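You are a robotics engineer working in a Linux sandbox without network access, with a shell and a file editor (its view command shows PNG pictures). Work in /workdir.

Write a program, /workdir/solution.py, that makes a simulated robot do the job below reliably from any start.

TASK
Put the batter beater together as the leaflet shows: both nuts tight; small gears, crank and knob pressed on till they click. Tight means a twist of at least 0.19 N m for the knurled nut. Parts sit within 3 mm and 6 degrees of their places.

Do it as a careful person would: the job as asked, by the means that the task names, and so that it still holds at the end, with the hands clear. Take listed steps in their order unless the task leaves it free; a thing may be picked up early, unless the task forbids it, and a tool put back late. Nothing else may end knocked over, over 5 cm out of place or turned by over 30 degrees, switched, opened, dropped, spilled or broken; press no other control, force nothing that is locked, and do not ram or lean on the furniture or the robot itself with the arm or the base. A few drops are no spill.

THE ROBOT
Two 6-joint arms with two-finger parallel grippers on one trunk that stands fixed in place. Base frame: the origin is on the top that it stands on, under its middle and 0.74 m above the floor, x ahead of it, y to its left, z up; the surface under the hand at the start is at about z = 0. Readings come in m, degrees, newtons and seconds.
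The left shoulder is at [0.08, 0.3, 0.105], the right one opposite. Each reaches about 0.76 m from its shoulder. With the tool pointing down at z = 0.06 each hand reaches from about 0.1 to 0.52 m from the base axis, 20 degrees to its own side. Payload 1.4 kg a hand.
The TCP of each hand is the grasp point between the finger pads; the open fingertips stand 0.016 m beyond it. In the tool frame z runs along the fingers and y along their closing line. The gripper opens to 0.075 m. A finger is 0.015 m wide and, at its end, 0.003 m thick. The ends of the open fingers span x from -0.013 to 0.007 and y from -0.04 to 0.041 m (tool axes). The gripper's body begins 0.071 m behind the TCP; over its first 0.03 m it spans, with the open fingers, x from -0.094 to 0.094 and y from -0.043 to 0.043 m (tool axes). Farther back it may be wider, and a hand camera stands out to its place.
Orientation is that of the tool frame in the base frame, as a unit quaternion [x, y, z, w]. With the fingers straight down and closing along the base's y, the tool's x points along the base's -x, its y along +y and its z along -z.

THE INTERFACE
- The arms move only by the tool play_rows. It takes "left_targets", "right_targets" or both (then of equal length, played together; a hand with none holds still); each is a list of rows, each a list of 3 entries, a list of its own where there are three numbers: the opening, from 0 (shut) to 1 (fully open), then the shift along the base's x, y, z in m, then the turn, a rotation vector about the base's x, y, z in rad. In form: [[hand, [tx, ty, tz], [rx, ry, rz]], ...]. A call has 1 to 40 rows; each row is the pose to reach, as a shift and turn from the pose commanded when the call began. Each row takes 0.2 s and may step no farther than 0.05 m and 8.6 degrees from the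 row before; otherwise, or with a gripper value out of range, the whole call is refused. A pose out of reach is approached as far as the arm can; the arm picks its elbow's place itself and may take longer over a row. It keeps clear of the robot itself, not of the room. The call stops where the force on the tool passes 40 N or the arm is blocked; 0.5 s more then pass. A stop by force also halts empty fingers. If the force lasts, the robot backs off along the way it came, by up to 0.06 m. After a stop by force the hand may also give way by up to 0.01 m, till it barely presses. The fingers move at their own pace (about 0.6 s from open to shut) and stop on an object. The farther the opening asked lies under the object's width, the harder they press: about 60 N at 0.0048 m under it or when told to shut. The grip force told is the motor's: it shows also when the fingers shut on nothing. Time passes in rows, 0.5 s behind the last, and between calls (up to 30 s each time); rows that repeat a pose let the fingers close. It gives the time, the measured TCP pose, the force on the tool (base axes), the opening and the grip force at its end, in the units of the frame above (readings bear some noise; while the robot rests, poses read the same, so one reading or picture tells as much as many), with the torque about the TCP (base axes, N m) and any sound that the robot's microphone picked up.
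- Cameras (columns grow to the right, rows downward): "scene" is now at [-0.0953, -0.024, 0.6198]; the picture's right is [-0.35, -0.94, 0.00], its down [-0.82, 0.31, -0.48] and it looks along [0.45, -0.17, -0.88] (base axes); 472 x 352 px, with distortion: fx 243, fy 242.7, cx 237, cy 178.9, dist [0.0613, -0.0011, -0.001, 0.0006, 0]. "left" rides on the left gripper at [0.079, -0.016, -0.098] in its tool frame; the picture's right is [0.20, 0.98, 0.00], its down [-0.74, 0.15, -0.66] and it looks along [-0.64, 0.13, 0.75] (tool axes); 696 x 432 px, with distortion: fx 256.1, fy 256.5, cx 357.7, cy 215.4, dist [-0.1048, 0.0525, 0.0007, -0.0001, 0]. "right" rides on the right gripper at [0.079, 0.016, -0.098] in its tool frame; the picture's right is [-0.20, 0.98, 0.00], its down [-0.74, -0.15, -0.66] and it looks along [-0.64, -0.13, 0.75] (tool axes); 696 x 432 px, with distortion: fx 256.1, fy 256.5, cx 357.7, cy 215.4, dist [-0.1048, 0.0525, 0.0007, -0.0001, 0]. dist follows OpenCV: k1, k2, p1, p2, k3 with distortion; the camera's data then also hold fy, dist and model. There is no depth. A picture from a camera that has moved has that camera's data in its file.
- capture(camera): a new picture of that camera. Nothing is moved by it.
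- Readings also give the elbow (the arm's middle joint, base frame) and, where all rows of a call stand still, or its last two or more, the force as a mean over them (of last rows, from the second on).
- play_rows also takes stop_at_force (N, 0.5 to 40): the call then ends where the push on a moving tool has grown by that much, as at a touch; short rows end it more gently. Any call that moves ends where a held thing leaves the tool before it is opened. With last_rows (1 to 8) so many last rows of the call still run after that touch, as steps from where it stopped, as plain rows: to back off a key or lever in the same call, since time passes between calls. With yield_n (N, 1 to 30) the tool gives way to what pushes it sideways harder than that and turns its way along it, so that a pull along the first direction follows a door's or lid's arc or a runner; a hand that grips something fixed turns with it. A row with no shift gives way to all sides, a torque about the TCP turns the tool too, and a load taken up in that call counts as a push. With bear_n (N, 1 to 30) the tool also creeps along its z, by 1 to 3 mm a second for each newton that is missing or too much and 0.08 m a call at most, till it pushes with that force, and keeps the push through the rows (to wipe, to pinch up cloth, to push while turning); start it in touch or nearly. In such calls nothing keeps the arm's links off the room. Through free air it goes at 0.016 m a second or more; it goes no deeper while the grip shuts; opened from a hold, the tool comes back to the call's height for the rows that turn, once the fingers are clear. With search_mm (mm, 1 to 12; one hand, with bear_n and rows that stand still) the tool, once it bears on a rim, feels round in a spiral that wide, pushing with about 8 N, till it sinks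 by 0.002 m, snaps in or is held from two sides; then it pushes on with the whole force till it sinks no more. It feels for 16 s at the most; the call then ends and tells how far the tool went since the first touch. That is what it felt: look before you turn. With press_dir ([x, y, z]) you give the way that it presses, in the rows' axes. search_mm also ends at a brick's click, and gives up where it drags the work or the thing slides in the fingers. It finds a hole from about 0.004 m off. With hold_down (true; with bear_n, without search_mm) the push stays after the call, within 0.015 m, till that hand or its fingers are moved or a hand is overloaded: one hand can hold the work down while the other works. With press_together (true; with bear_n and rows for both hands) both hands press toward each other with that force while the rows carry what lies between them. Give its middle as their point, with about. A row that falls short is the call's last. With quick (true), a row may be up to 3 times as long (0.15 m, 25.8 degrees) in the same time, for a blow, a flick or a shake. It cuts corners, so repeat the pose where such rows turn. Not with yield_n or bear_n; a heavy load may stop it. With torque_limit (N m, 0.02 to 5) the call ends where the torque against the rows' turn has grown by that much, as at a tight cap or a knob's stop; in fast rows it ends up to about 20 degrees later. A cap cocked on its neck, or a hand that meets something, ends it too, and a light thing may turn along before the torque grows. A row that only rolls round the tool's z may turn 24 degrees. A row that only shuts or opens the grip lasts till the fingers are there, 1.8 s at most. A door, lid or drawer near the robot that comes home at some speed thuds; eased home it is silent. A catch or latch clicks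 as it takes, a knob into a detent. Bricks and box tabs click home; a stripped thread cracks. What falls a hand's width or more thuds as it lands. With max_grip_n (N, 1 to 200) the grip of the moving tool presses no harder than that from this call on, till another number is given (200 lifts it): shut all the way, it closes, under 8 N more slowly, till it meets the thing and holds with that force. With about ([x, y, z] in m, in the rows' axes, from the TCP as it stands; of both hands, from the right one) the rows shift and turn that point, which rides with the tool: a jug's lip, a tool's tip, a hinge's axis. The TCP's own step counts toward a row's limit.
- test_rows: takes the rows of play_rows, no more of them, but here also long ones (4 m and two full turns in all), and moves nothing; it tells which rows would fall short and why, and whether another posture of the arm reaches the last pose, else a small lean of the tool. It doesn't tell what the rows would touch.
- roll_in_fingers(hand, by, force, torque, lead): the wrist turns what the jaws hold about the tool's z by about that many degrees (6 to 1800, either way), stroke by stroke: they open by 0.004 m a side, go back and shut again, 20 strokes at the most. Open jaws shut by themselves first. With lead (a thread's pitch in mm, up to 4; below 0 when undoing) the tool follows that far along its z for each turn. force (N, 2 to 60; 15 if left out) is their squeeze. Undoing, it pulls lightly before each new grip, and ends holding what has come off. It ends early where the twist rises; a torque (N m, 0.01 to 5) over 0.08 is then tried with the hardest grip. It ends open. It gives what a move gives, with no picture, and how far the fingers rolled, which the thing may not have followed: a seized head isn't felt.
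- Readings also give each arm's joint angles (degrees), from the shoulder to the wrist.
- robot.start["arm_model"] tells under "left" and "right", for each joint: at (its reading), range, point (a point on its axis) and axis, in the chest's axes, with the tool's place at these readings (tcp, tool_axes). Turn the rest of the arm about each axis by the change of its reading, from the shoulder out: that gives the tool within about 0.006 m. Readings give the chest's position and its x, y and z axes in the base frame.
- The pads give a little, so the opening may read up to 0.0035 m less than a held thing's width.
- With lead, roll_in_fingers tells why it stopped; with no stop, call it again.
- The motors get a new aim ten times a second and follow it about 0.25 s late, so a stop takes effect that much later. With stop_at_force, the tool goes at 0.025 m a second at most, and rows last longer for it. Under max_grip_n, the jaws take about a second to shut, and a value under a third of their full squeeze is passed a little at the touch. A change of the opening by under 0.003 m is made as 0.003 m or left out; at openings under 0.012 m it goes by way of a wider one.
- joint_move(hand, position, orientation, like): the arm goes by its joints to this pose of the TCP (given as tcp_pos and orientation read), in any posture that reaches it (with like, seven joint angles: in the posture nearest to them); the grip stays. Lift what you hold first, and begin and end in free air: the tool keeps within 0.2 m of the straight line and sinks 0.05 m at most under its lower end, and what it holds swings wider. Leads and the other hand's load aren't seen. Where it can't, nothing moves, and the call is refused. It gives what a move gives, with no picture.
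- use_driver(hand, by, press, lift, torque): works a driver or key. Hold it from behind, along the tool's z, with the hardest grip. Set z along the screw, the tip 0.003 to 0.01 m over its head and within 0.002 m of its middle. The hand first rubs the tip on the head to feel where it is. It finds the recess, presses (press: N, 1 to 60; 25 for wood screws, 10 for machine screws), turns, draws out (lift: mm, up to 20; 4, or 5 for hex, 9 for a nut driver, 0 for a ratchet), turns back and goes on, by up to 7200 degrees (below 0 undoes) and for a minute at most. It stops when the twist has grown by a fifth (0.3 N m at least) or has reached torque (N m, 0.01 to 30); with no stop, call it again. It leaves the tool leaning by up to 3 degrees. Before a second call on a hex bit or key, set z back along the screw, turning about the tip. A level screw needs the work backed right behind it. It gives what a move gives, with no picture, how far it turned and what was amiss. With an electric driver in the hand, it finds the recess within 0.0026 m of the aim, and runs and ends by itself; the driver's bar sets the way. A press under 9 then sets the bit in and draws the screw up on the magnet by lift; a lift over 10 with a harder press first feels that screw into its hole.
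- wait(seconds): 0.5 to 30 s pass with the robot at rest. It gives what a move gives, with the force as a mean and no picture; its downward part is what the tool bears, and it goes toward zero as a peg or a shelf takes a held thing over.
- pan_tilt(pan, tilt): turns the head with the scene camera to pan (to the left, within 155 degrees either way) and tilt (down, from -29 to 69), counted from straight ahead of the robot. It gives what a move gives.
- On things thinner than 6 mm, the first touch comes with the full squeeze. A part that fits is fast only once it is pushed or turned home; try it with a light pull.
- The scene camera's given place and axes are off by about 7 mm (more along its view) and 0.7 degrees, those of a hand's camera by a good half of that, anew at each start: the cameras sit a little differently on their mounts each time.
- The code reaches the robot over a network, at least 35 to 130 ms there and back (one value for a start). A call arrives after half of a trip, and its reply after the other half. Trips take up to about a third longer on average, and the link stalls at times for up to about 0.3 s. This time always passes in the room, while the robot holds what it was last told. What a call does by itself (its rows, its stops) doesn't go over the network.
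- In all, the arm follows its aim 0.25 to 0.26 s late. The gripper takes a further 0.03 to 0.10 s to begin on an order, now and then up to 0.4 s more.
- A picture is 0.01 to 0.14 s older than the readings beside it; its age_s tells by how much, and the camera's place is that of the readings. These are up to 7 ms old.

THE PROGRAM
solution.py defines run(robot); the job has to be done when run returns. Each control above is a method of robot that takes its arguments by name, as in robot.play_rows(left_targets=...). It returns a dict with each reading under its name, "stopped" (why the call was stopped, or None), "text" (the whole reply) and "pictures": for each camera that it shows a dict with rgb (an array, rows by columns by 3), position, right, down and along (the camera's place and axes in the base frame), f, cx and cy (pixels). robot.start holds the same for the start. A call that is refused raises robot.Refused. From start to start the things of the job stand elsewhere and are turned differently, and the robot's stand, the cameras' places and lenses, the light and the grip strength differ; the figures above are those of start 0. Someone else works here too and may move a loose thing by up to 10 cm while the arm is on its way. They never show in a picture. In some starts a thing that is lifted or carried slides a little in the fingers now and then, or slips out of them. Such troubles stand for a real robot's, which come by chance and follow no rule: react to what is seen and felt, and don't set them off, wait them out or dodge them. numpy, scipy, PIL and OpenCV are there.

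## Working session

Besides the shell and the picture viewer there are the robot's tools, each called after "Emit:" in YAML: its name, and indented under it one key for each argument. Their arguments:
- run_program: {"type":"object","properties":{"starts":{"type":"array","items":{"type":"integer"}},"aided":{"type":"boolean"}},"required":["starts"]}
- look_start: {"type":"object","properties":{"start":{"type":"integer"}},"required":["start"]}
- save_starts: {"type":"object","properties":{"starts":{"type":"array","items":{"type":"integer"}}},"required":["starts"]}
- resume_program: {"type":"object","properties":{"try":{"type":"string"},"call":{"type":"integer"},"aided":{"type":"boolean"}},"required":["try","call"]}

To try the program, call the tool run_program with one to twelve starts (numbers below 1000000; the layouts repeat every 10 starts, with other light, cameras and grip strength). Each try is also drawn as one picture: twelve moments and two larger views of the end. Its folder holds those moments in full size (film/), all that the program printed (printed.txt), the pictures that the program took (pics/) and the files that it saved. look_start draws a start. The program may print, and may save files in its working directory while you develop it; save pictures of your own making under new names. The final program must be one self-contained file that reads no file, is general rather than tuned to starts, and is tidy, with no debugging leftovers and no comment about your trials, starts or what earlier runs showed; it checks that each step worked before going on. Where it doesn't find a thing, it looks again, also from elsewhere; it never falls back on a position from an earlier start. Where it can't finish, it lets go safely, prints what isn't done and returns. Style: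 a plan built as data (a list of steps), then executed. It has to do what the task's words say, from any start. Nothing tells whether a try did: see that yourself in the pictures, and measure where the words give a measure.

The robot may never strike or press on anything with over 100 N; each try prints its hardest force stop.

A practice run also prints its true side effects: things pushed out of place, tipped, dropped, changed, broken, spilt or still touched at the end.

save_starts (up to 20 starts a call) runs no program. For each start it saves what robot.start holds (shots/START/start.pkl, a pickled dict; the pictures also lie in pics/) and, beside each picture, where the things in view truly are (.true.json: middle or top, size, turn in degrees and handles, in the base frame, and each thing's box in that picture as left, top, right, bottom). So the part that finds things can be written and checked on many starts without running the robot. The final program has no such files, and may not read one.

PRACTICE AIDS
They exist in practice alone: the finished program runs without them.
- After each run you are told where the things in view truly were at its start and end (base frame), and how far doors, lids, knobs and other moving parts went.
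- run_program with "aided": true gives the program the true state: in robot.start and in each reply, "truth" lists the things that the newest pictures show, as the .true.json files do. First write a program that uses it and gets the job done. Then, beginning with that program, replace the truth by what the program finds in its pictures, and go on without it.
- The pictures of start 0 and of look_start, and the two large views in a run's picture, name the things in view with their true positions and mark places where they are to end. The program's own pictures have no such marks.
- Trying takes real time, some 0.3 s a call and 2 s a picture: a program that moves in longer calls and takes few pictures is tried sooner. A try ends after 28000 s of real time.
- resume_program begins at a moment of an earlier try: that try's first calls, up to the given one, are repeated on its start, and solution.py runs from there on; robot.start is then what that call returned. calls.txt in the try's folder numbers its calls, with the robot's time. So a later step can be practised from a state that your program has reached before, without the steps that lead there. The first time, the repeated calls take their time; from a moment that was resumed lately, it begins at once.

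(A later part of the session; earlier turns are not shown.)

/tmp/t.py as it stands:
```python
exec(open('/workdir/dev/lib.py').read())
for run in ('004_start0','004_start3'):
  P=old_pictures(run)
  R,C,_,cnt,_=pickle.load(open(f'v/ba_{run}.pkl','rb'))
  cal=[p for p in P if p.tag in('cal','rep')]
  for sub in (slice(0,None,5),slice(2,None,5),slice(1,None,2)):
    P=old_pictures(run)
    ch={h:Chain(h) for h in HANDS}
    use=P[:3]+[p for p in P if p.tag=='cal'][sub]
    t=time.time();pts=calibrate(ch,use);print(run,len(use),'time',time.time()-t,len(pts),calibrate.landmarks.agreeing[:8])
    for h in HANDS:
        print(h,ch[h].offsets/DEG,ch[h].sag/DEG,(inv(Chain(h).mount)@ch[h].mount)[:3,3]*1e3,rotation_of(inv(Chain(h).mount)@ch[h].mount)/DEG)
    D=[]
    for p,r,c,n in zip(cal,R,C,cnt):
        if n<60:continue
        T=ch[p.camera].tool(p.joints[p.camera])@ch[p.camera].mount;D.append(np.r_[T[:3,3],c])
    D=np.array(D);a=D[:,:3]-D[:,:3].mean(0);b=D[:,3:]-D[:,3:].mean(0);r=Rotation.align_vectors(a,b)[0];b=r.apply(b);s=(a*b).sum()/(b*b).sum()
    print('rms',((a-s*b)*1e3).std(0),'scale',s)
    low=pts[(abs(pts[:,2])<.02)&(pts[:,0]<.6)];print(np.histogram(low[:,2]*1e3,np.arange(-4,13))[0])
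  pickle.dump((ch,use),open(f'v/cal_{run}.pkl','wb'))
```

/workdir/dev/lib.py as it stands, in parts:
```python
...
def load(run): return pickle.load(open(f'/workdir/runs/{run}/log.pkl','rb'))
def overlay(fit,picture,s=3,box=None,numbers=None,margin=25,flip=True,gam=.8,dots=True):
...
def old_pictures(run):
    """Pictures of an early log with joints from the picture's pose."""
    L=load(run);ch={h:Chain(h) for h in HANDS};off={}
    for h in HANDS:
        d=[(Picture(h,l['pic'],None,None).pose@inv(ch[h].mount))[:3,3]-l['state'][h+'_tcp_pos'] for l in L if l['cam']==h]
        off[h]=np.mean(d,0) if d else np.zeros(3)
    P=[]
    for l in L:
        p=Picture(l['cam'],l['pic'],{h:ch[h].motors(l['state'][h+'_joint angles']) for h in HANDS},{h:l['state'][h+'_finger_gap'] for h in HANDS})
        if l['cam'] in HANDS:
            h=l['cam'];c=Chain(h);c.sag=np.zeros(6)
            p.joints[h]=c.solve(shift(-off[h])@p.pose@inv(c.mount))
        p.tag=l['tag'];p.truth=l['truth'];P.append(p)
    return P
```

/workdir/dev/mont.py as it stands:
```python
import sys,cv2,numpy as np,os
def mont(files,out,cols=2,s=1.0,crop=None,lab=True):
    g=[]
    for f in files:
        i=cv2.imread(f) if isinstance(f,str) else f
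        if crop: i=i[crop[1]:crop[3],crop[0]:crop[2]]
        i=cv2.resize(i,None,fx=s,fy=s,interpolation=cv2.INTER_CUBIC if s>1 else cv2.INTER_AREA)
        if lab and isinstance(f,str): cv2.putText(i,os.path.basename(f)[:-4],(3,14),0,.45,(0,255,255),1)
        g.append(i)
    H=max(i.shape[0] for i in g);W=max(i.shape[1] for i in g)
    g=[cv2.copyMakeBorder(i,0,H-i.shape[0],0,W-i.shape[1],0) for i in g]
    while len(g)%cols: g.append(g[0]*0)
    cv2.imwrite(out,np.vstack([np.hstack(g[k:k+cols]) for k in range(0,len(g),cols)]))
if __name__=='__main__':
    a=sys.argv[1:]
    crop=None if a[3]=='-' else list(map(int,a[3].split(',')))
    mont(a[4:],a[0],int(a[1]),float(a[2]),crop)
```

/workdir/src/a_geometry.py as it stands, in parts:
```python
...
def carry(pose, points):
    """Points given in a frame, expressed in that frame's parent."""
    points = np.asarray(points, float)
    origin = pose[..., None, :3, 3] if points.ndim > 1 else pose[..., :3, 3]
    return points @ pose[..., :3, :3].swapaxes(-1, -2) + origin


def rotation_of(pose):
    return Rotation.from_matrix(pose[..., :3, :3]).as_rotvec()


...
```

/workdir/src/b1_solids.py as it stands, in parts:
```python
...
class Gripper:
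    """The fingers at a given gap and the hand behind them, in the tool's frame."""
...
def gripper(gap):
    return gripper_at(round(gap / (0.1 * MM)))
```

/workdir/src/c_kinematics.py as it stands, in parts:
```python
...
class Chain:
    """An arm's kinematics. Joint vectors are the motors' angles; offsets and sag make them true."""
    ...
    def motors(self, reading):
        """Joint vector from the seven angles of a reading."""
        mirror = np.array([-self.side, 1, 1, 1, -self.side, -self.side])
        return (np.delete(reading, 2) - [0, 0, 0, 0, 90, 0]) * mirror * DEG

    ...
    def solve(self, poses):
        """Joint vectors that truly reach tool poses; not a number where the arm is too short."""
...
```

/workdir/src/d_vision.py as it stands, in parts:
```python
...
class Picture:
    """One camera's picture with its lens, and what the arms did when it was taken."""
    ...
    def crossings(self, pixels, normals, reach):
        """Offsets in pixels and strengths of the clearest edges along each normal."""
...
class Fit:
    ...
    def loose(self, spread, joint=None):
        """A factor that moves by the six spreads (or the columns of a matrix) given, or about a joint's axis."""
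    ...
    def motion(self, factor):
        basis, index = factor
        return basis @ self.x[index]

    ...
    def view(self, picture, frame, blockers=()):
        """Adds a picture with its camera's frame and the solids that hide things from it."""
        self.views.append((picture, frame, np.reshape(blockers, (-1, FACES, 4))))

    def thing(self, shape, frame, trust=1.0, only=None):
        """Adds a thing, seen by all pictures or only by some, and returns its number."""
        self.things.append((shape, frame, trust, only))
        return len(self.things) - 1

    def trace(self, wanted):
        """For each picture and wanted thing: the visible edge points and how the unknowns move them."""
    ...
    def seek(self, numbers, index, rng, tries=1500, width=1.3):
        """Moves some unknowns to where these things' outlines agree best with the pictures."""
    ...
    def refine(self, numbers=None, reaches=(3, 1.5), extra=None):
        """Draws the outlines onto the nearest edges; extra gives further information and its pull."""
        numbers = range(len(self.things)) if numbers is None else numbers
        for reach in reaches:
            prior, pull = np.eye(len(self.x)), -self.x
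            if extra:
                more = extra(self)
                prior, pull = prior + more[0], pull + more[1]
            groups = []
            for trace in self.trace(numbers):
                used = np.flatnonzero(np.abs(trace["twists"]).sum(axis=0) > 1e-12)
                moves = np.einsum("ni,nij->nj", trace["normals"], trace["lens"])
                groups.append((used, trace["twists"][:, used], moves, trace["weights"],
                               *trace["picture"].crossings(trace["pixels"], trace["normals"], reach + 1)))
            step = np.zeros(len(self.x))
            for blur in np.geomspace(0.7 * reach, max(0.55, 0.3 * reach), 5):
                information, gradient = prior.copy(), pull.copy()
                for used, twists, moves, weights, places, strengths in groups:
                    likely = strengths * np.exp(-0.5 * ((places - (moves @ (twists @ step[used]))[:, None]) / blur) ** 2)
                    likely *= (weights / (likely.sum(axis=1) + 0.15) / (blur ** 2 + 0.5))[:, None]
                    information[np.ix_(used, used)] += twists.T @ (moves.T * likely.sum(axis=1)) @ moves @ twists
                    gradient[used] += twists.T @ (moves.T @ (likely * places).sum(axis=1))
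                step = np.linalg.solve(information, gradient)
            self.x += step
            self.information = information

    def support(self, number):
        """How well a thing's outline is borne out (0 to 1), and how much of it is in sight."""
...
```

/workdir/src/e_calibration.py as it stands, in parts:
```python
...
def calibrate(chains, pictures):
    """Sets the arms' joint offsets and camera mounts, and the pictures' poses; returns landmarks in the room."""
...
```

View /workdir/v/a.png

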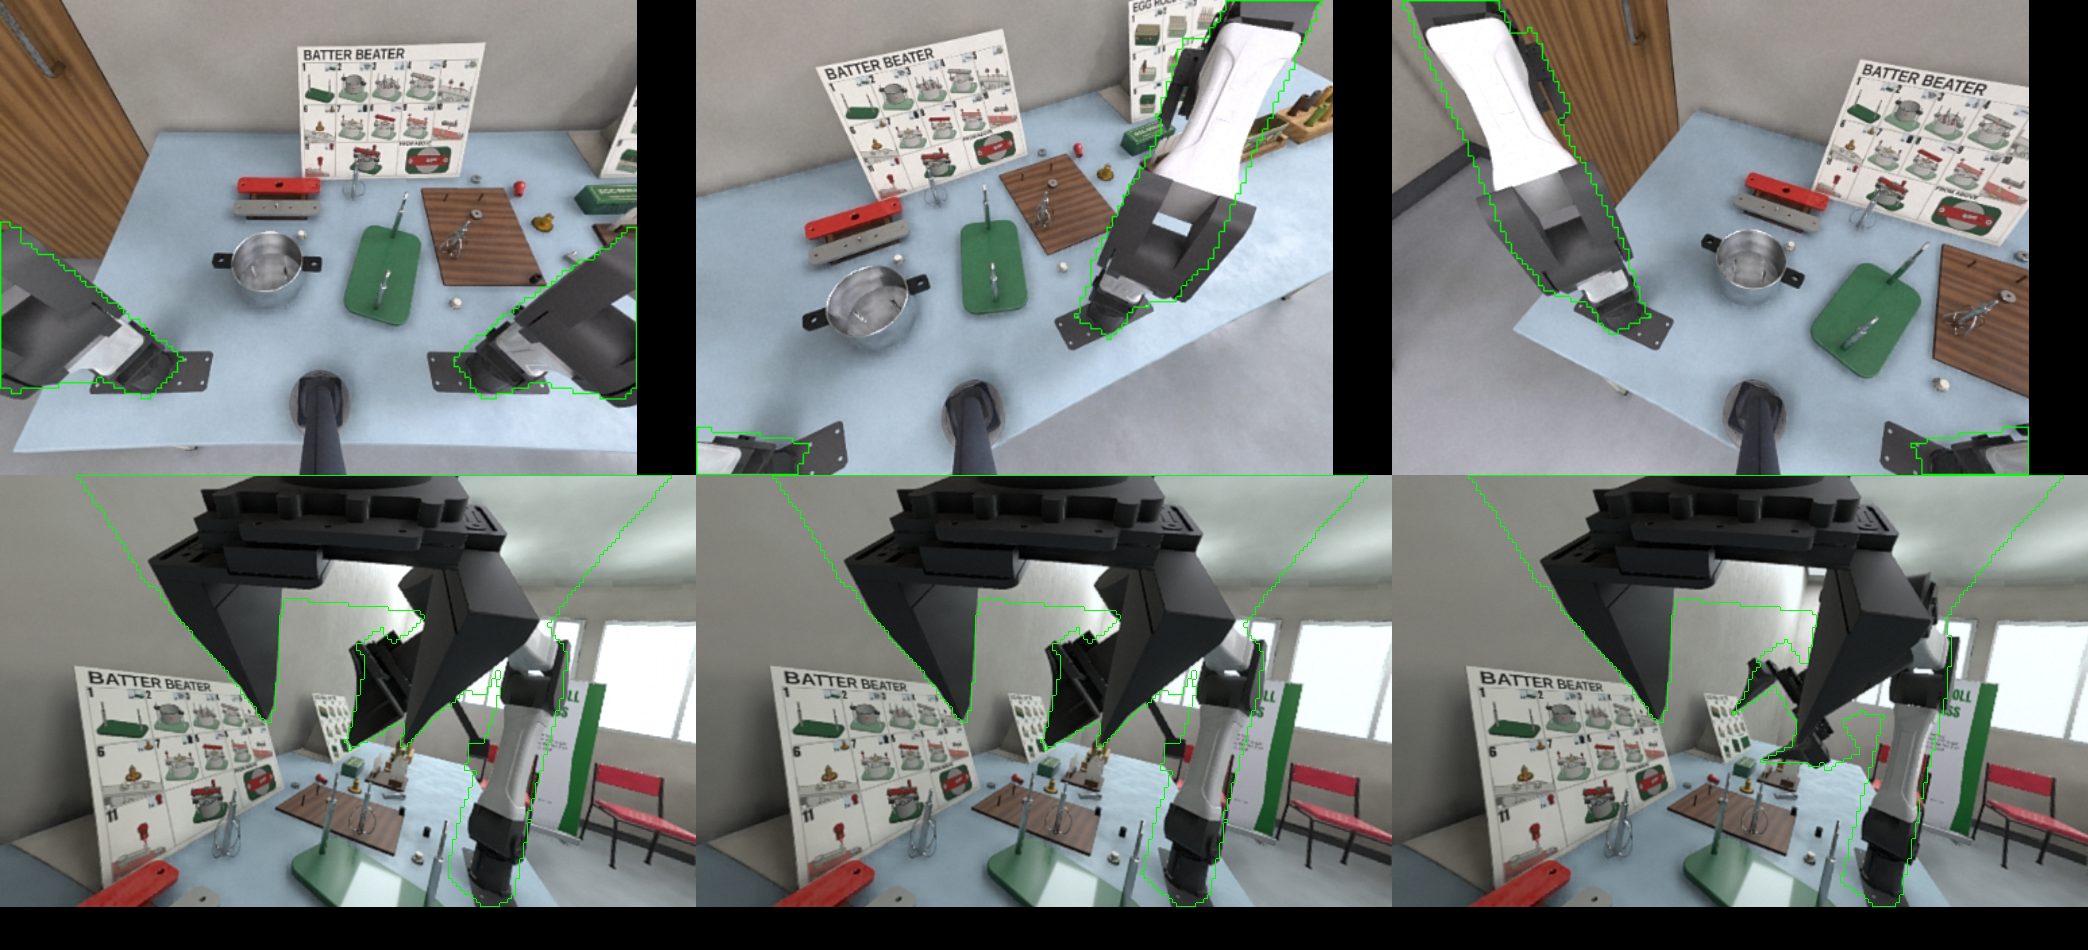

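```bash
cd /workdir && sed -i 's/^for run in/Gripper.edges=lambda s,e,sp:np.zeros((0,9))\nfor run in/' /tmp/t.py && python3 /tmp/t.py; cat v/o0 v/o3 | head -60
```

```text
004_start0 21 time 4.6924004554748535 2984 [1234. 1251. 1169.  107.  932. 1354.  795.  837.]
left [ 0.293  0.304  0.022  0.942  0.392 -2.256] [0.    0.034 0.103 0.313 0.575 0.   ] [-2.556  3.455 -2.329] [-0.342  0.336  0.318]
right [ 0.85   0.089  0.179  0.473  2.127 -2.221] [0.    0.029 0.116 0.279 0.579 0.   ] [ 6.635 -3.787 -1.395] [-0.271  0.181 -0.363]
rms [1.26  1.171 0.984] scale 0.9989704705606655
[ 0  5  2  7 11  7  5  9  3  3  5  7  3  8  7  5]
004_start0 21 time 4.3480918407440186 2743 [1142. 1141. 1034. 1560.  656. 1261.  528.  674.]
left [-0.144  0.932 -0.135  0.749  0.256 -2.158] [0.    0.011 0.102 0.208 0.683 0.   ] [-1.94   3.32  -2.448] [-0.441  0.264  0.224]
right [ 0.492 -0.173  0.534  0.394  2.181 -2.352] [0.    0.037 0.114 0.235 0.628 0.   ] [ 5.71  -3.556 -0.704] [-0.2    0.171 -0.321]
rms [1.176 1.279 1.015] scale 0.9966158876877457
[ 9  5  5  8  9  6  4  4  4 12 13  7 12  8  6 12]
004_start0 48 time 14.52538514137268 9971 [2427. 2510. 2219. 1994. 2531. 2434. 1169. 1441.]
left [ 0.037  0.211  0.05   0.94   0.259 -2.182] [0.    0.045 0.107 0.225 0.403 0.001] [-2.008  2.589 -2.278] [-0.511  0.252  0.218]
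right [ 0.8   -0.228  0.287  0.62   2.167 -2.198] [0.    0.047 0.115 0.325 0.713 0.   ] [ 6.113 -4.555 -1.874] [-0.393  0.273 -0.255]
rms [0.987 0.774 0.765] scale 0.9991782131348395
[ 8 12 21 24 21 37 27 23  8  9  8 21 40 26 33 22]
004_start3 21 time 4.6301209926605225 3338 [1431. 1636. 1399.  464. 1026. 1870.  250.  671.]
left [-0.932  0.283 -0.284 -0.822  1.511 -0.647] [0.    0.044 0.126 0.293 0.532 0.   ] [-1.373  0.747 -3.338] [-0.088  0.018  0.068]
right [-1.652  0.295  0.674  2.904 -0.33  -0.685] [ 0.     0.028  0.101  0.208  0.511 -0.   ] [1.044 1.763 3.978] [0.401 0.297 0.178]
rms [1.172 1.057 0.957] scale 1.005363724830741
[ 3  4  2  4  9  5  5 16 10 13 14 15  8  7  5  4]
004_start3 21 time 4.500498294830322 3365 [1448. 1718. 1359. 1572.  941. 1627.  219. 1035.]
left [-1.291  0.674 -0.748 -0.467  1.503 -0.538] [0.    0.021 0.092 0.222 0.611 0.   ] [-0.863  1.223 -3.283] [-0.126  0.02   0.044]
right [-1.921  0.231  0.101  3.415 -0.244 -0.683] [0.    0.047 0.101 0.2   0.574 0.   ] [0.71  2.115 4.064] [0.48  0.205 0.119]
rms [1.16  1.161 0.669] scale 1.0036054722591108
[ 0  0  2  9 11 10  8  7 13  8 11 11  6 13  8 11]
004_start3 48 time 14.942265272140503 9610 [2797. 3257. 2758. 1215. 2667. 2504. 1609. 2193.]
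left [-1.121  0.092 -0.277 -0.493  1.405 -0.552] [0.    0.053 0.095 0.093 0.38  0.   ] [-0.88   0.906 -3.112] [-0.164 -0.008  0.021]
right [-1.677  0.094  0.203  3.323 -0.277 -0.604] [0.    0.051 0.105 0.333 0.71  0.   ] [0.876 1.225 3.986] [0.438 0.316 0.207]
rms [0.949 0.924 0.768] scale 1.0050755706283632
[ 8  6 12 13 24 27 24 46 31 31 25 36 37 47 29 27]
none [((80232.2), (268.79)), ((-2389.5), (7.19)), ((-3531.7), (2.81)), ((-3744.8), (1.46)), ((-3677.1), (0.64))]
comp [((60793.9), (207.52)), ((-3103.5), (4.85)), ((-3801.6), (1.88)), ((-3862.4), (1.03)), ((-3705.8), (0.5))]
play [((77072.5), (258.8)), ((-2604.0), (6.48)), ((-3616.1), (2.51)), ((-3781.9), (1.32)), ((-3686.8), (0.59))]
dr [((58092.8), (198.99)), ((-2818.9), (5.73)), ((-3656.5), (2.33)), ((-3788.4), (1.26)), ((-3682.0), (0.58))]
gain [((60668.9), (207.11)), ((-3098.5), (4.85)), ((-3789.7), (1.9)), ((-3854.5), (1.04)), ((-3702.3), (0.5))]
base [((70791.2), (239.06)), ((-2753.4), (6.01)), ((-3687.5), (2.29)), ((-3818.1), (1.21)), ((-3699.0), (0.55))]
cp [((56674.3), (194.52)), ((-3131.3), (4.74)), ((-3805.7), (1.85)), ((-3862.2), (1.01)), ((-3704.2), (0.49))]
cg [((58018.1), (198.66)), ((-3178.3), (4.53)), ((-3816.2), (1.77)), ((-3861.7), (0.98)), ((-3699.5), (0.48))]
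all [((32812.1), (119.13)), ((-3635.3), (2.94)), ((-3933.8), (1.27)), ((-3896.2), (0.77)), ((-3699.1), (0.41))]
[[-0.2   0.36 -0.04  1.2  -0.38  2.09]
 [-1.25 -1.92 -4.28 -0.45 -0.29 -0.06]
 [-0.    0.01  0.09  0.13  0.3  -0.16]
 [-0.    0.01 -0.    0.03  0.11  0.12]
 [ 0.09  0.02  0.02  0.03  0.04  0.05]
 [-0.    0.29  0.04 -0.12 -0.03  0.03]
 [ 0.03 -0.53  0.02  0.13 -0.18  0.01]]
[[ 0.76 -0.13 -0.23  0.82  2.14 -1.96]
 [ 3.54  5.93  1.2   0.02 -0.29 -0.69]
 [-0.    0.04  0.12  0.31  0.74  0.07]
 [-0.   -0.   -0.    0.01  0.06 -0.01]
 [ 0.08  0.04  0.01  0.02  0.06  0.03]
 [ 0.01  0.08 -0.06 -0.06  0.07 -0.03]
 [ 0.01  0.51  0.01 -0.03  0.13  0.03]]
[]
none [((128187.4), (452.59)), ((-1829.1), (8.51)), ((-3206.8), (3.02)), ((-3453.1), (1.5)), ((-3402.3), (0.62))]
comp [((104310.6), (371.22)), ((-2455.5), (6.28)), ((-3382.0), (2.34)), ((-3512.2), (1.23)), ((-3409.7), (0.54))]
play [((126156.3), (445.62)), ((-1891.5), (8.26)), ((-3228.8), (2.91)), ((-3462.7), (1.44)), ((-3405.7), (0.59))]
dr [((85699.7), (307.88)), ((-2472.9), (6.2)), ((-3384.0), (2.32)), ((-3514.0), (1.22)), ((-3410.4), (0.55))]
gain [((103382.2), (368.04)), ((-2509.5), (6.07)), ((-3388.1), (2.3)), ((-3510.2), (1.22)), ((-3407.2), (0.55))]
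base [((103318.5), (367.95)), ((-2053.0), (7.71)), ((-3256.5), (2.82)), ((-3466.1), (1.43)), ((-3402.5), (0.6))]
cp [((101803.4), (362.65)), ((-2490.3), (6.13)), ((-3389.2), (2.29)), ((-3514.4), (1.2)), ((-3410.1), (0.53))]
cg [((94220.5), (336.76)), ((-2606.8), (5.68)), ((-3420.7), (2.14)), ((-3520.3), (1.14)), ((-3404.8), (0.52))]
all [((48954.6), (182.51)), ((-3192.2), (3.52)), ((-3572.8), (1.49)), ((-3571.8), (0.86)), ((-3412.4), (0.42))]
[[ 1.13  0.55 -0.64 -0.59 -1.41  0.48]
 [ 1.37 -0.91 -2.09 -0.03 -0.12  0.01]
 [-0.   -0.02  0.15  0.03  0.24  0.02]
 [-0.    0.01 -0.01  0.    0.14  0.07]
 [ 0.12 -0.01  0.    0.02  0.06  0.01]
 [-0.05  0.54  0.01 -0.1   0.04  0.02]
 [-0.28  1.17  0.44 -0.11 -0.16 -0.05]]
[[-1.56  0.48 -0.69  3.25 -0.24 -0.56]
 [-3.64 -0.45  1.37 -0.51  0.39 -0.07]
 [-0.    0.01  0.19  0.49  0.59  0.01]
 [-0.    0.01 -0.01  0.06  0.04  0.07]
 [ 0.11  0.05 -0.   -0.04  0.05  0.05]
 [ 0.1   0.34 -0.13  0.19  0.01  0.01]
 [ 0.33 -1.11 -0.39 -0.14 -0.19 -0.06]]
[]
```

```bash
cd /workdir && sed -i 's/^SAG = .*/SAG = np.array([0, 0.04, 0.11, 0.25, 0.55, 0]) * DEG/' src/c_kinematics.py && cat > /tmp/t2.py <<'EOF'
exec(open('/workdir/dev/lib.py').read())
ch,use=pickle.load(open('v/cal_004_start0.pkl','rb'))
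P=old_pictures('006_start0')
ims=[]
for k in (0,2,4,5,7,9):
    p=P[k];f=Fit();f.view(p,[ch[p.camera].mount]);f.thing(gripper(p.gaps[p.camera]),[np.eye(4)]);print(p.gaps[p.camera])
    ims.append(overlay(f,p,2.2,box=(190,150,500,370) if k<5 else (230,150,540,370),gam=.5))
mont(ims,'v/a.png',3)
EOF
python3 /tmp/t2.py
```

```text
0.0749
0.0381
0.0
0.0749
0.0381
0.0
```

View /workdir/v/a.png

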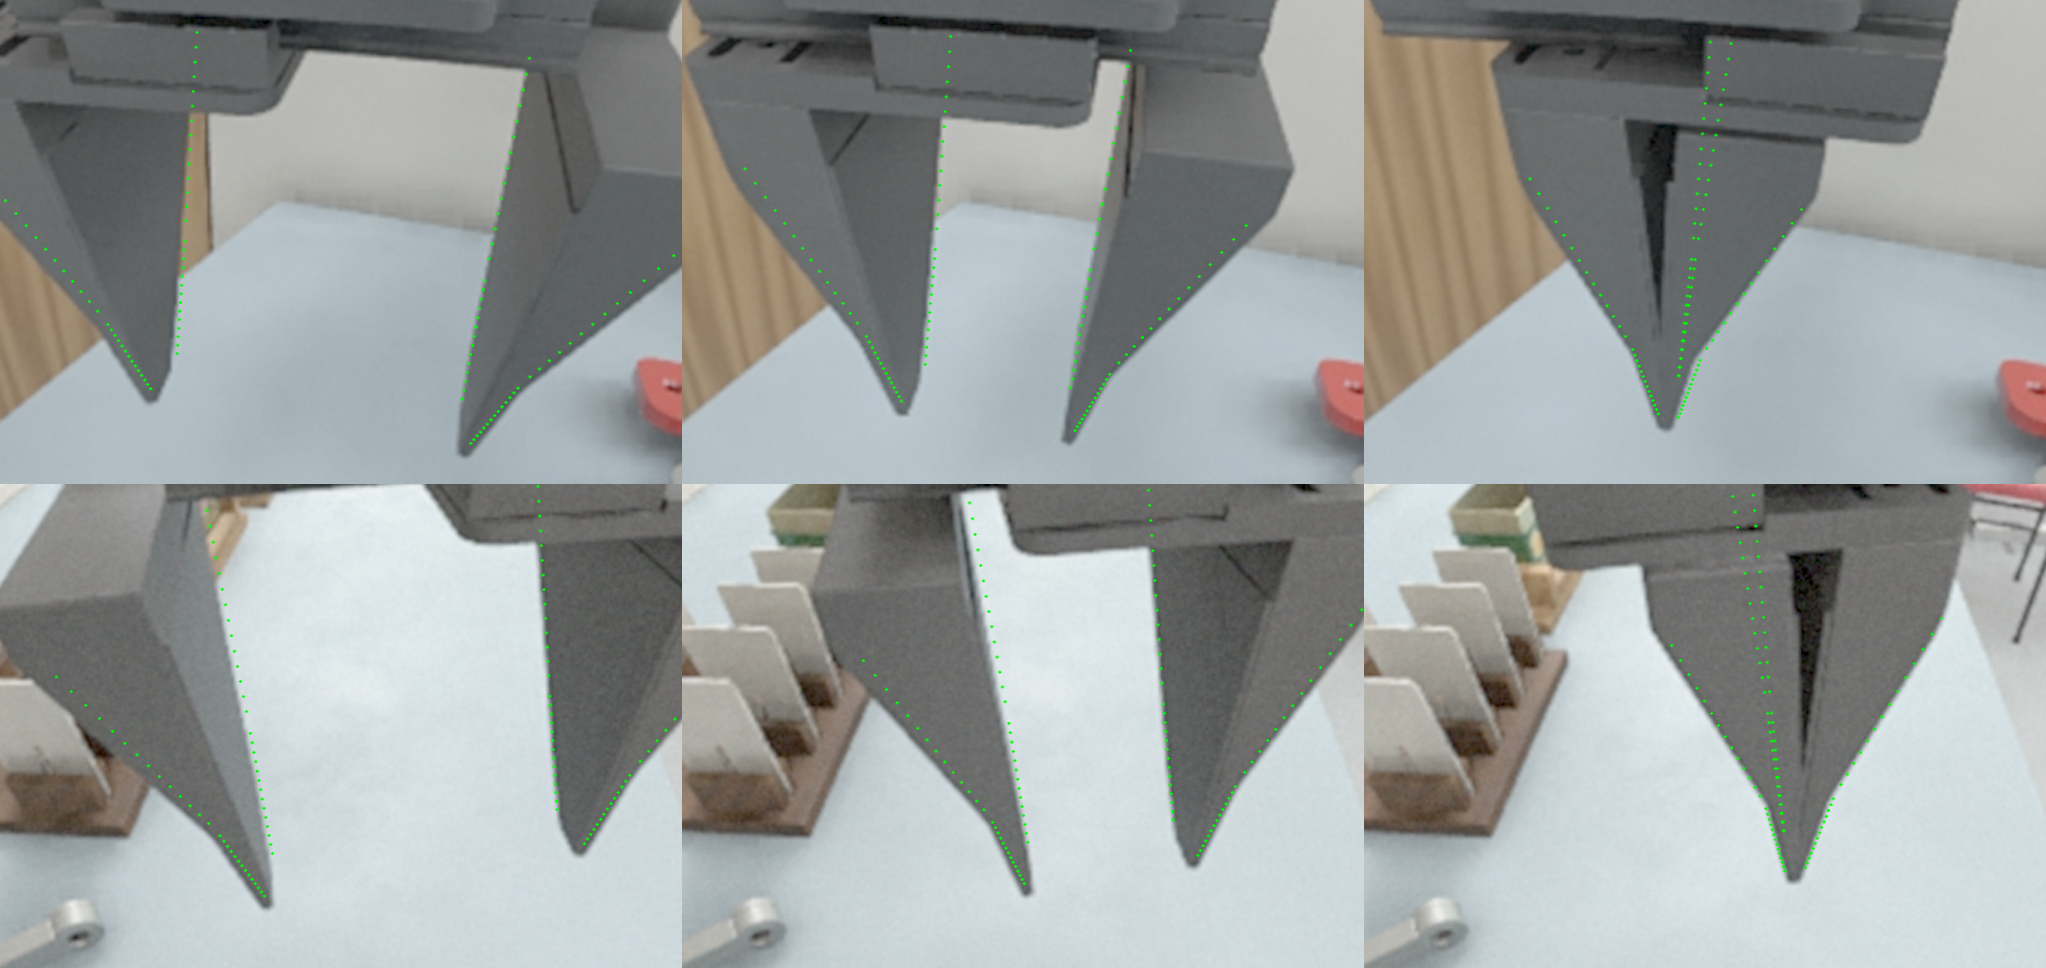

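```bash
cd /workdir && cat >> dev/lib.py <<'EOF'
class ShapeFit(Fit):
    """Fit with shape parameters (dev)."""
    def __init__(s):
        super().__init__();s.fam={};s.of={}
    def family(s,name,build,p0,sd):
        p0=np.array(p0,float);idx=len(s.x)+np.arange(len(p0));s.x=np.r_[s.x,np.zeros(len(p0))]
        s.fam[name]=(build,p0,np.broadcast_to(np.array(sd,float),p0.shape),idx)
    def params(s,name):
        b,p0,sd,idx=s.fam[name];return p0+sd*s.x[idx]
    def sigma(s,name):
        b,p0,sd,idx=s.fam[name];return sd*np.sqrt(np.diag(np.linalg.inv(s.information))[idx])
    def member(s,name,frame,*args,trust=1.,only=None):
        k=s.thing(s.fam[name][0](s.params(name),*args),frame,trust,only);s.of[k]=(name,args);return k
    def refine_all(s,reaches=(3,2,1.5),extra=None,numbers=None):
        for reach in reaches:
            var={}
            for k,key in s.of.items():
                b,p0,sd,idx=s.fam[key[0]];p=s.params(key[0])
                if key not in var: var[key]=[b(p,*key[1])]+[b(p+1e-4*e,*key[1]) for e in np.eye(len(p))]
                s.things[k]=(var[key][0],)+s.things[k][1:]
            prior,pull=np.eye(len(s.x)),-s.x
            if extra:
                m=extra(s);prior,pull=prior+m[0],pull+m[1]
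            G=[];poses={}
            for t in s.trace(range(len(s.things)) if numbers is None else numbers):
                k=t['thing'];moves=np.einsum('ni,nij->nj',t['normals'],t['lens'])
                used=np.flatnonzero(np.abs(t['twists']).sum(0)>1e-12);J=moves@t['twists'][:,used]
                if k in s.of:
                    if k not in poses:poses[k]=s.pose(s.things[k][1])
                    pose=poses[k];eye=carry(inv(pose),t['picture'].pose[:3,3]);V=var[s.of[k]];b,p0,sd,idx=s.fam[s.of[k][0]]
                    base=V[0].edges(eye,s.SPACING);sel=cKDTree(base[:,:3]).query(t['rows'][:,:3])[1];cols=[]
                    for v in V[1:]:
                        e=v.edges(eye,s.SPACING)
                        d=(e[sel,:3]-base[sel,:3])/1e-4 if len(e)==len(base) else np.zeros((len(sel),3))
                        d[np.linalg.norm(d,axis=1)>.02]=0
                        cols.append(((d@pose[:3,:3].T)*moves[:,:3]).sum(1))
                    J=np.c_[J,np.array(cols).T*sd];used=np.r_[used,idx]
                G.append((used,J,t['weights'],*t['picture'].crossings(t['pixels'],t['normals'],reach+1)))
            step=np.zeros(len(s.x))
            for blur in np.geomspace(.7*reach,max(.55,.3*reach),5):
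                H,g=prior.copy(),pull.copy()
                for used,J,w,pl,st in G:
                    l=st*np.exp(-.5*((pl-(J@step[used])[:,None])/blur)**2);l*=(w/(l.sum(1)+.15)/(blur**2+.5))[:,None]
                    H[np.ix_(used,used)]+=(J.T*l.sum(1))@J;g[used]+=J.T@(l*pl).sum(1)
                step=np.linalg.solve(H,g)
            s.x+=step;s.information=H
def start_pictures(n):
    S=pickle.load(open(f'/workdir/shots/{n}/start.pkl','rb'));ch={h:Chain(h) for h in HANDS}
    return {c:Picture(c,d,{h:ch[h].motors(S[h+'_joint angles']) for h in HANDS},{h:S[h+'_finger_gap'] for h in HANDS}) for c,d in S['pictures'].items()}
EOF
cat > dev/fitfinger.py <<'EOF'
exec(open('/workdir/dev/lib.py').read())
keep=Gripper.edges
if not os.path.exists('v/handeye.pkl'):
    Gripper.edges=lambda s,e,sp:np.zeros((0,9));HE={}
    for n in (0,3):
        P=old_pictures(f'004_start{n}');ch={h:Chain(h) for h in HANDS}
        calibrate(ch,[p for p in P if p.tag=='cal']);C=np.linalg.inv(calibrate.fit.information)
        for k,h in enumerate(HANDS):
            sd=np.array([3.5*MM]*3+[.5*DEG]*3);i=24+6*k+np.arange(6);HE[n,h]=(ch[h].mount,C[np.ix_(i,i)]*np.outer(sd,sd))
    pickle.dump(HE,open('v/handeye.pkl','wb'));Gripper.edges=keep
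HE=pickle.load(open('v/handeye.pkl','rb'))
class G:
    def __init__(s,p,gap):
        v=p.reshape(-1,3)*MM;s.lines=[]
        for side in(1,-1):
            w=(v+gap/2*Y)*[1,side,1]
            s.lines+=[w[[0,1]],w[[1,2]]]
            if gap>.015:s.lines+=[w[[3,4]],w[[4,5]],w[[6,7]]]
    edges=keep
p0=[4.2,2.6,14.5, 5,7.8,-12, 6,23,-51,  -8,0,13.5, -29,.5,-12, -52,2,-41,  4,0,16, -7,0,16]
f=ShapeFit();f.family('g',G,p0,[2,.7,.7,2,.7,1.5,2,1,1, 2,.3,1,2,.5,1,3,1,1, 1,.2,1,1,.2,1])
M={};shown=[]
for n in range(10):
    S=start_pictures(n)
    for h in HANDS:
        if (n,h) in HE:
            print(n,h,np.sqrt(np.diag(HE[n,h][1]))*np.r_[[1e3]*3,[1/DEG]*3])
            M[n,h]=[HE[n,h][0],f.loose(np.linalg.cholesky(HE[n,h][1]*1.5))]
        else: M[n,h]=[Chain(h).mount,f.loose([3*MM]*3+[.4*DEG]*3)]
        f.view(S[h],M[n,h]);k=f.member('g',[np.eye(4)],.075,trust=.5,only=[S[h]])
        if (n,h) not in HE: f.seek([k],M[n,h][1][1],np.random.default_rng(0))
for p in old_pictures('006_start0')[:10]:
    f.view(p,M[0,p.camera]);f.member('g',[np.eye(4)],p.gaps[p.camera]+.0001*(p.gaps[p.camera]>.07),only=[p]);shown.append(p)
for n in(0,3):
  for p in old_pictures(f'004_start{n}')[4:-3:14]:
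    f.view(p,M[n,p.camera]);f.member('g',[np.eye(4)],.075,trust=.3,only=[p])
f.refine_all((7,6,5,4,3,3,2,2,1.5,1.5))
print(f.params('g').reshape(-1,3).round(2));print(f.sigma('g').reshape(-1,3).round(2))
for key,m in M.items():
    d=inv(Chain(key[1]).mount)@f.pose(m);print(key,d[:3,3]*1e3,rotation_of(d)/DEG,f.x[m[1][1]].round(1) if key in HE else '')
print([round(f.support(k)[0],2) for k in range(30)])
mont([overlay(f,shown[k],2.2,box=(190,150,500,370) if k<5 else (230,150,540,370),gam=.5) for k in (0,2,4,5,7,9)],'v/a.png',3)
EOF
python3 dev/fitfinger.py
```

```text
0 left [1.012 0.174 0.32  0.03  0.309 0.355]
0 right [1.055 0.197 0.292 0.035 0.308 0.353]
3 left [1.03  0.195 0.333 0.029 0.308 0.354]
3 right [0.99  0.195 0.277 0.034 0.309 0.355]
[[  6.13   2.58  14.5 ]
 [  6.08   7.55 -12.81]
 [  5.95  23.56 -50.76]
 [ -6.26  -0.16  13.04]
 [-27.8    0.69 -10.88]
 [-55.3    2.8  -40.6 ]
 [  4.1    0.07  14.65]
 [ -6.84   0.04  13.87]]
[[0.23 0.2  0.69]
 [0.18 0.13 0.39]
 [0.21 0.42 0.92]
 [0.91 0.1  0.91]
 [0.83 0.09 0.84]
 [1.02 0.13 0.96]
 [1.   0.09 0.35]
 [1.   0.1  0.36]]
(0, 'left') [-2.194  3.252 -2.477] [-0.424  0.152  0.473] [-0.1  1.2  0.8 -0.5 -4.1  1.6]
(0, 'right') [ 5.353 -4.415 -2.129] [-0.34   0.281 -0.188] [-0.6  1.4 -0.3 -0.6 -4.8  2. ]
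(1, 'left') [-4.372 -2.623  5.146] [-0.276 -0.022  0.186] 
(1, 'right') [0.382 3.444 3.878] [-0.128  0.127  0.173] 
(2, 'left') [1.791 4.037 6.527] [-0.046  0.218 -0.121] 
(2, 'right') [ 3.95   2.843 -5.114] [0.17  0.282 0.172] 
(3, 'left') [-2.573  0.161 -3.037] [-0.153  0.384 -0.298] [-1.4 -3.2  1.8  0.7 -4.5  1.3]
(3, 'right') [-0.846  1.445  3.468] [ 0.481  0.619 -0.072] [-1.3 -0.7 -1.3 -0.  -4.2  1.1]
(4, 'left') [-1.855 -2.875 -0.657] [-0.082  0.075  0.274] 
(4, 'right') [-0.59   0.851  0.202] [0.042 0.185 0.113] 
(5, 'left') [-1.215 -1.851  3.688] [-0.173 -0.157 -0.248] 
(5, 'right') [-1.306 -3.935  0.303] [-0.061  0.089  0.207] 
(6, 'left') [-0.911 -1.27  10.236] [0.167 0.108 0.321] 
(6, 'right') [-5.779  2.275 -3.825] [-0.114 -0.086  0.174] 
(7, 'left') [ 4.97  -2.09  -9.082] [-0.105  0.421 -0.058] 
(7, 'right') [-0.848  1.852 -8.32 ] [-0.144 -0.031 -0.418] 
(8, 'left') [-5.616  2.062  0.886] [-0.108 -0.208  0.493] 
(8, 'right') [ 0.736 -1.471 -0.232] [-0.01   0.051  0.112] 
(9, 'left') [ 1.527  3.108 -0.156] [-0.027  0.089 -0.037] 
(9, 'right') [ 4.781 -1.85  -2.749] [-0.029  0.186  0.123] 
[np.float64(0.92), np.float64(0.74), np.float64(0.86), np.float64(0.68), np.float64(0.94), np.float64(0.74), np.float64(0.78), np.float64(0.83), np.float64(0.84), np.float64(0.81), np.float64(0.92), np.float64(0.82), np.float64(0.93), np.float64(0.81), np.float64(0.83), np.float64(0.85), np.float64(0.81), np.float64(0.87), np.float64(0.83), np.float64(0.76), np.float64(0.92), np.float64(0.92), np.float64(0.92), np.float64(0.66), np.float64(0.01), np.float64(0.92), np.float64(0.93), np.float64(0.93), np.float64(0.65), np.float64(0.04)]
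```

View /workdir/v/a.png

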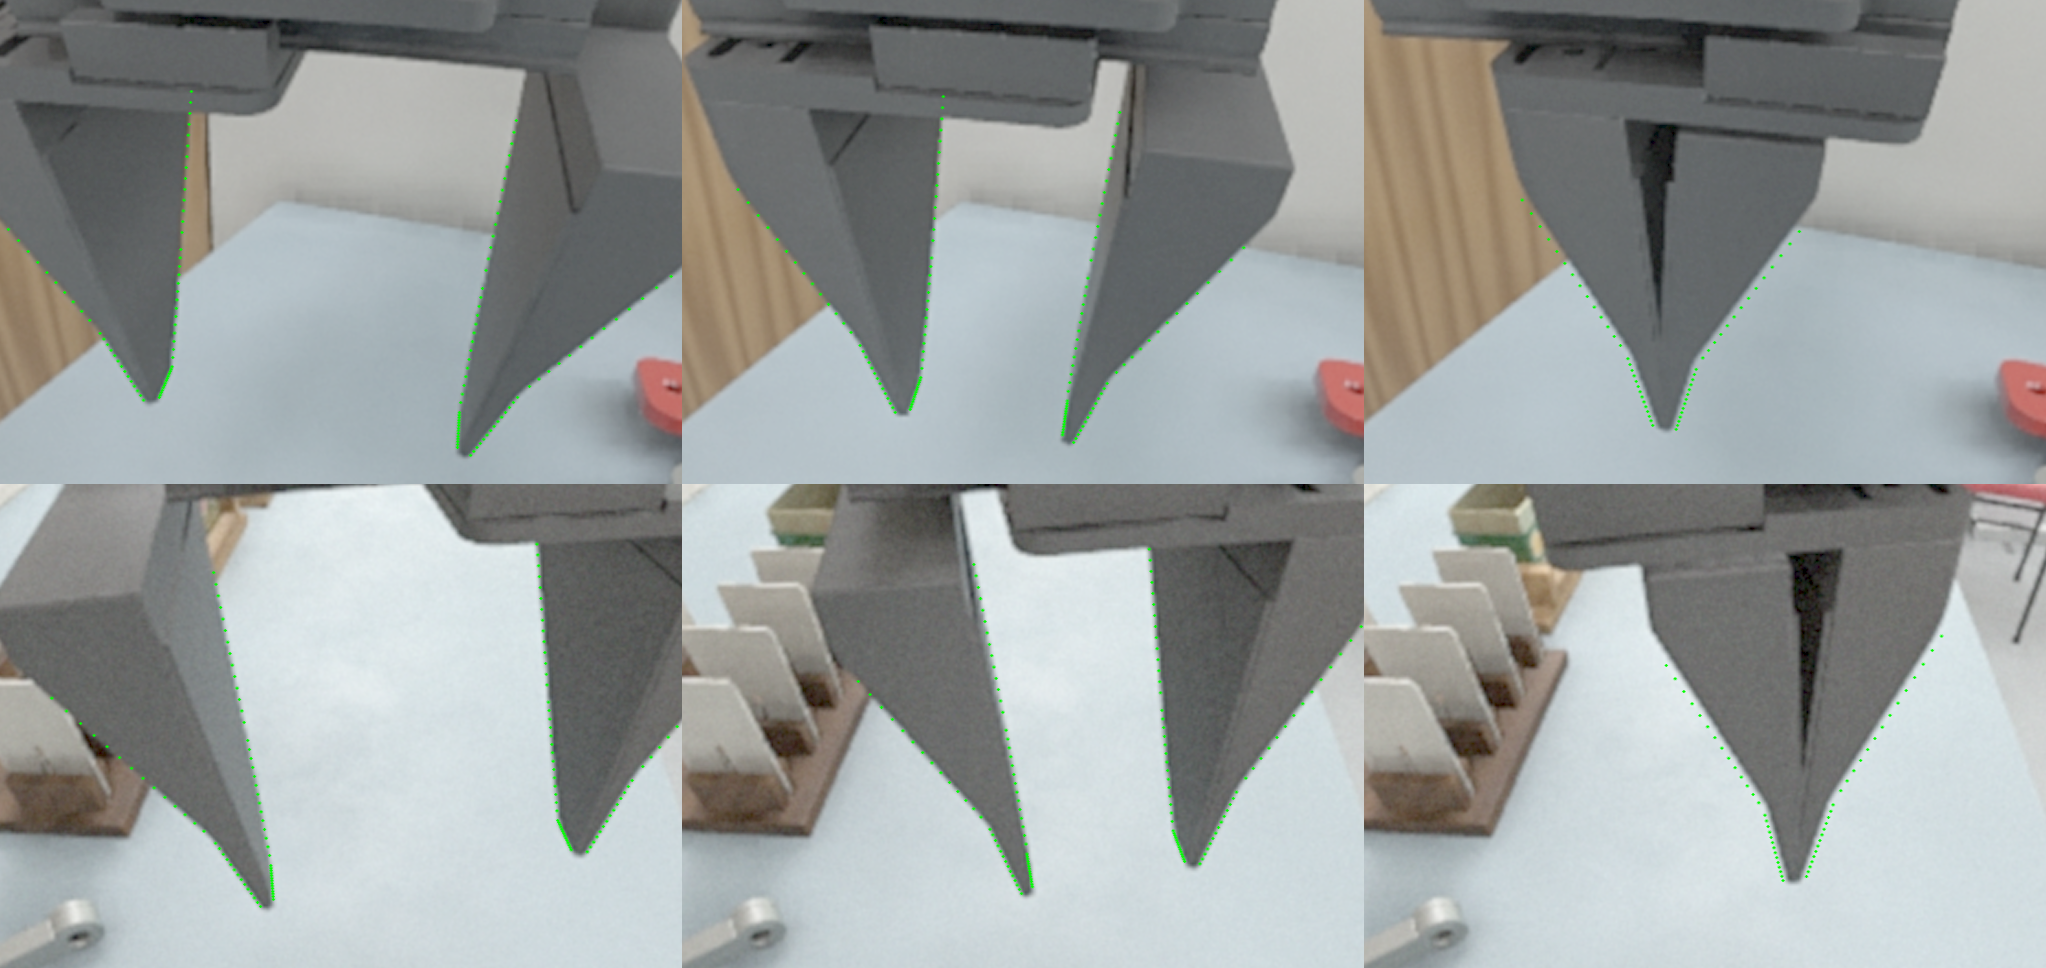

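```bash
cd /workdir && python3 - <<'EOF'
s=open('dev/fitfinger.py').read()
s=s.replace("M={};shown=[]","M={};shown=[];T=[f.loose([0,1*MM,0,.5*DEG,0,.5*DEG])]").replace("[np.eye(4)]","T").replace("[3*MM]*3+[.4*DEG]*3","[3*MM,3*MM,4.5*MM]+[.35*DEG]*3")
s=s.replace("for p in old_pictures('006_start0')[:10]:\n","for p in old_pictures('006_start0')[:10]:\n    if p.gaps[p.camera]<.005:shown.append(p);continue\n")
s=s.replace("mont([","print(f.motion(T[0])*np.r_[[1e3]*3,[1/DEG]*3]);sys.exit();mont([").replace("print([round(f.support","#")
open('dev/fitfinger.py','w').write(s)
EOF
python3 dev/fitfinger.py | grep -v "^([124-9]"
```

```text
0 left [1.012 0.174 0.32  0.03  0.309 0.355]
0 right [1.055 0.197 0.292 0.035 0.308 0.353]
3 left [1.03  0.195 0.333 0.029 0.308 0.354]
3 right [0.99  0.195 0.277 0.034 0.309 0.355]
[[  5.89   2.74  14.53]
 [  5.93   7.62 -12.67]
 [  5.84  23.63 -50.73]
 [ -6.5   -0.12  13.11]
 [-28.13   0.75 -10.85]
 [-55.57   2.86 -40.57]
 [  4.07   0.1   14.76]
 [ -6.88   0.08  14.07]]
[[0.24 0.2  0.69]
 [0.19 0.13 0.39]
 [0.21 0.42 0.92]
 [0.91 0.1  0.91]
 [0.83 0.09 0.84]
 [1.02 0.13 0.96]
 [1.   0.09 0.35]
 [1.   0.1  0.36]]
(0, 'left') [-1.446  3.405 -2.354] [-0.414  0.098  0.463] [ 0.5  1.7  1.2 -0.5  0.4 -0.2]
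(0, 'right') [ 6.184 -4.52  -2.214] [-0.341  0.219 -0.213] [ 0.   1.  -0.6 -0.4 -0.8  0.3]
(3, 'left') [-1.879  0.309 -2.885] [-0.146  0.333 -0.281] [-0.8 -2.7  2.3  0.7 -0.2 -0. ]
(3, 'right') [-0.199  1.38   3.38 ] [ 0.49   0.609 -0.103] [-0.7 -0.8 -1.5  0.3  0.2 -0.1]
[0.    0.681 0.    0.126 0.    0.049]
```

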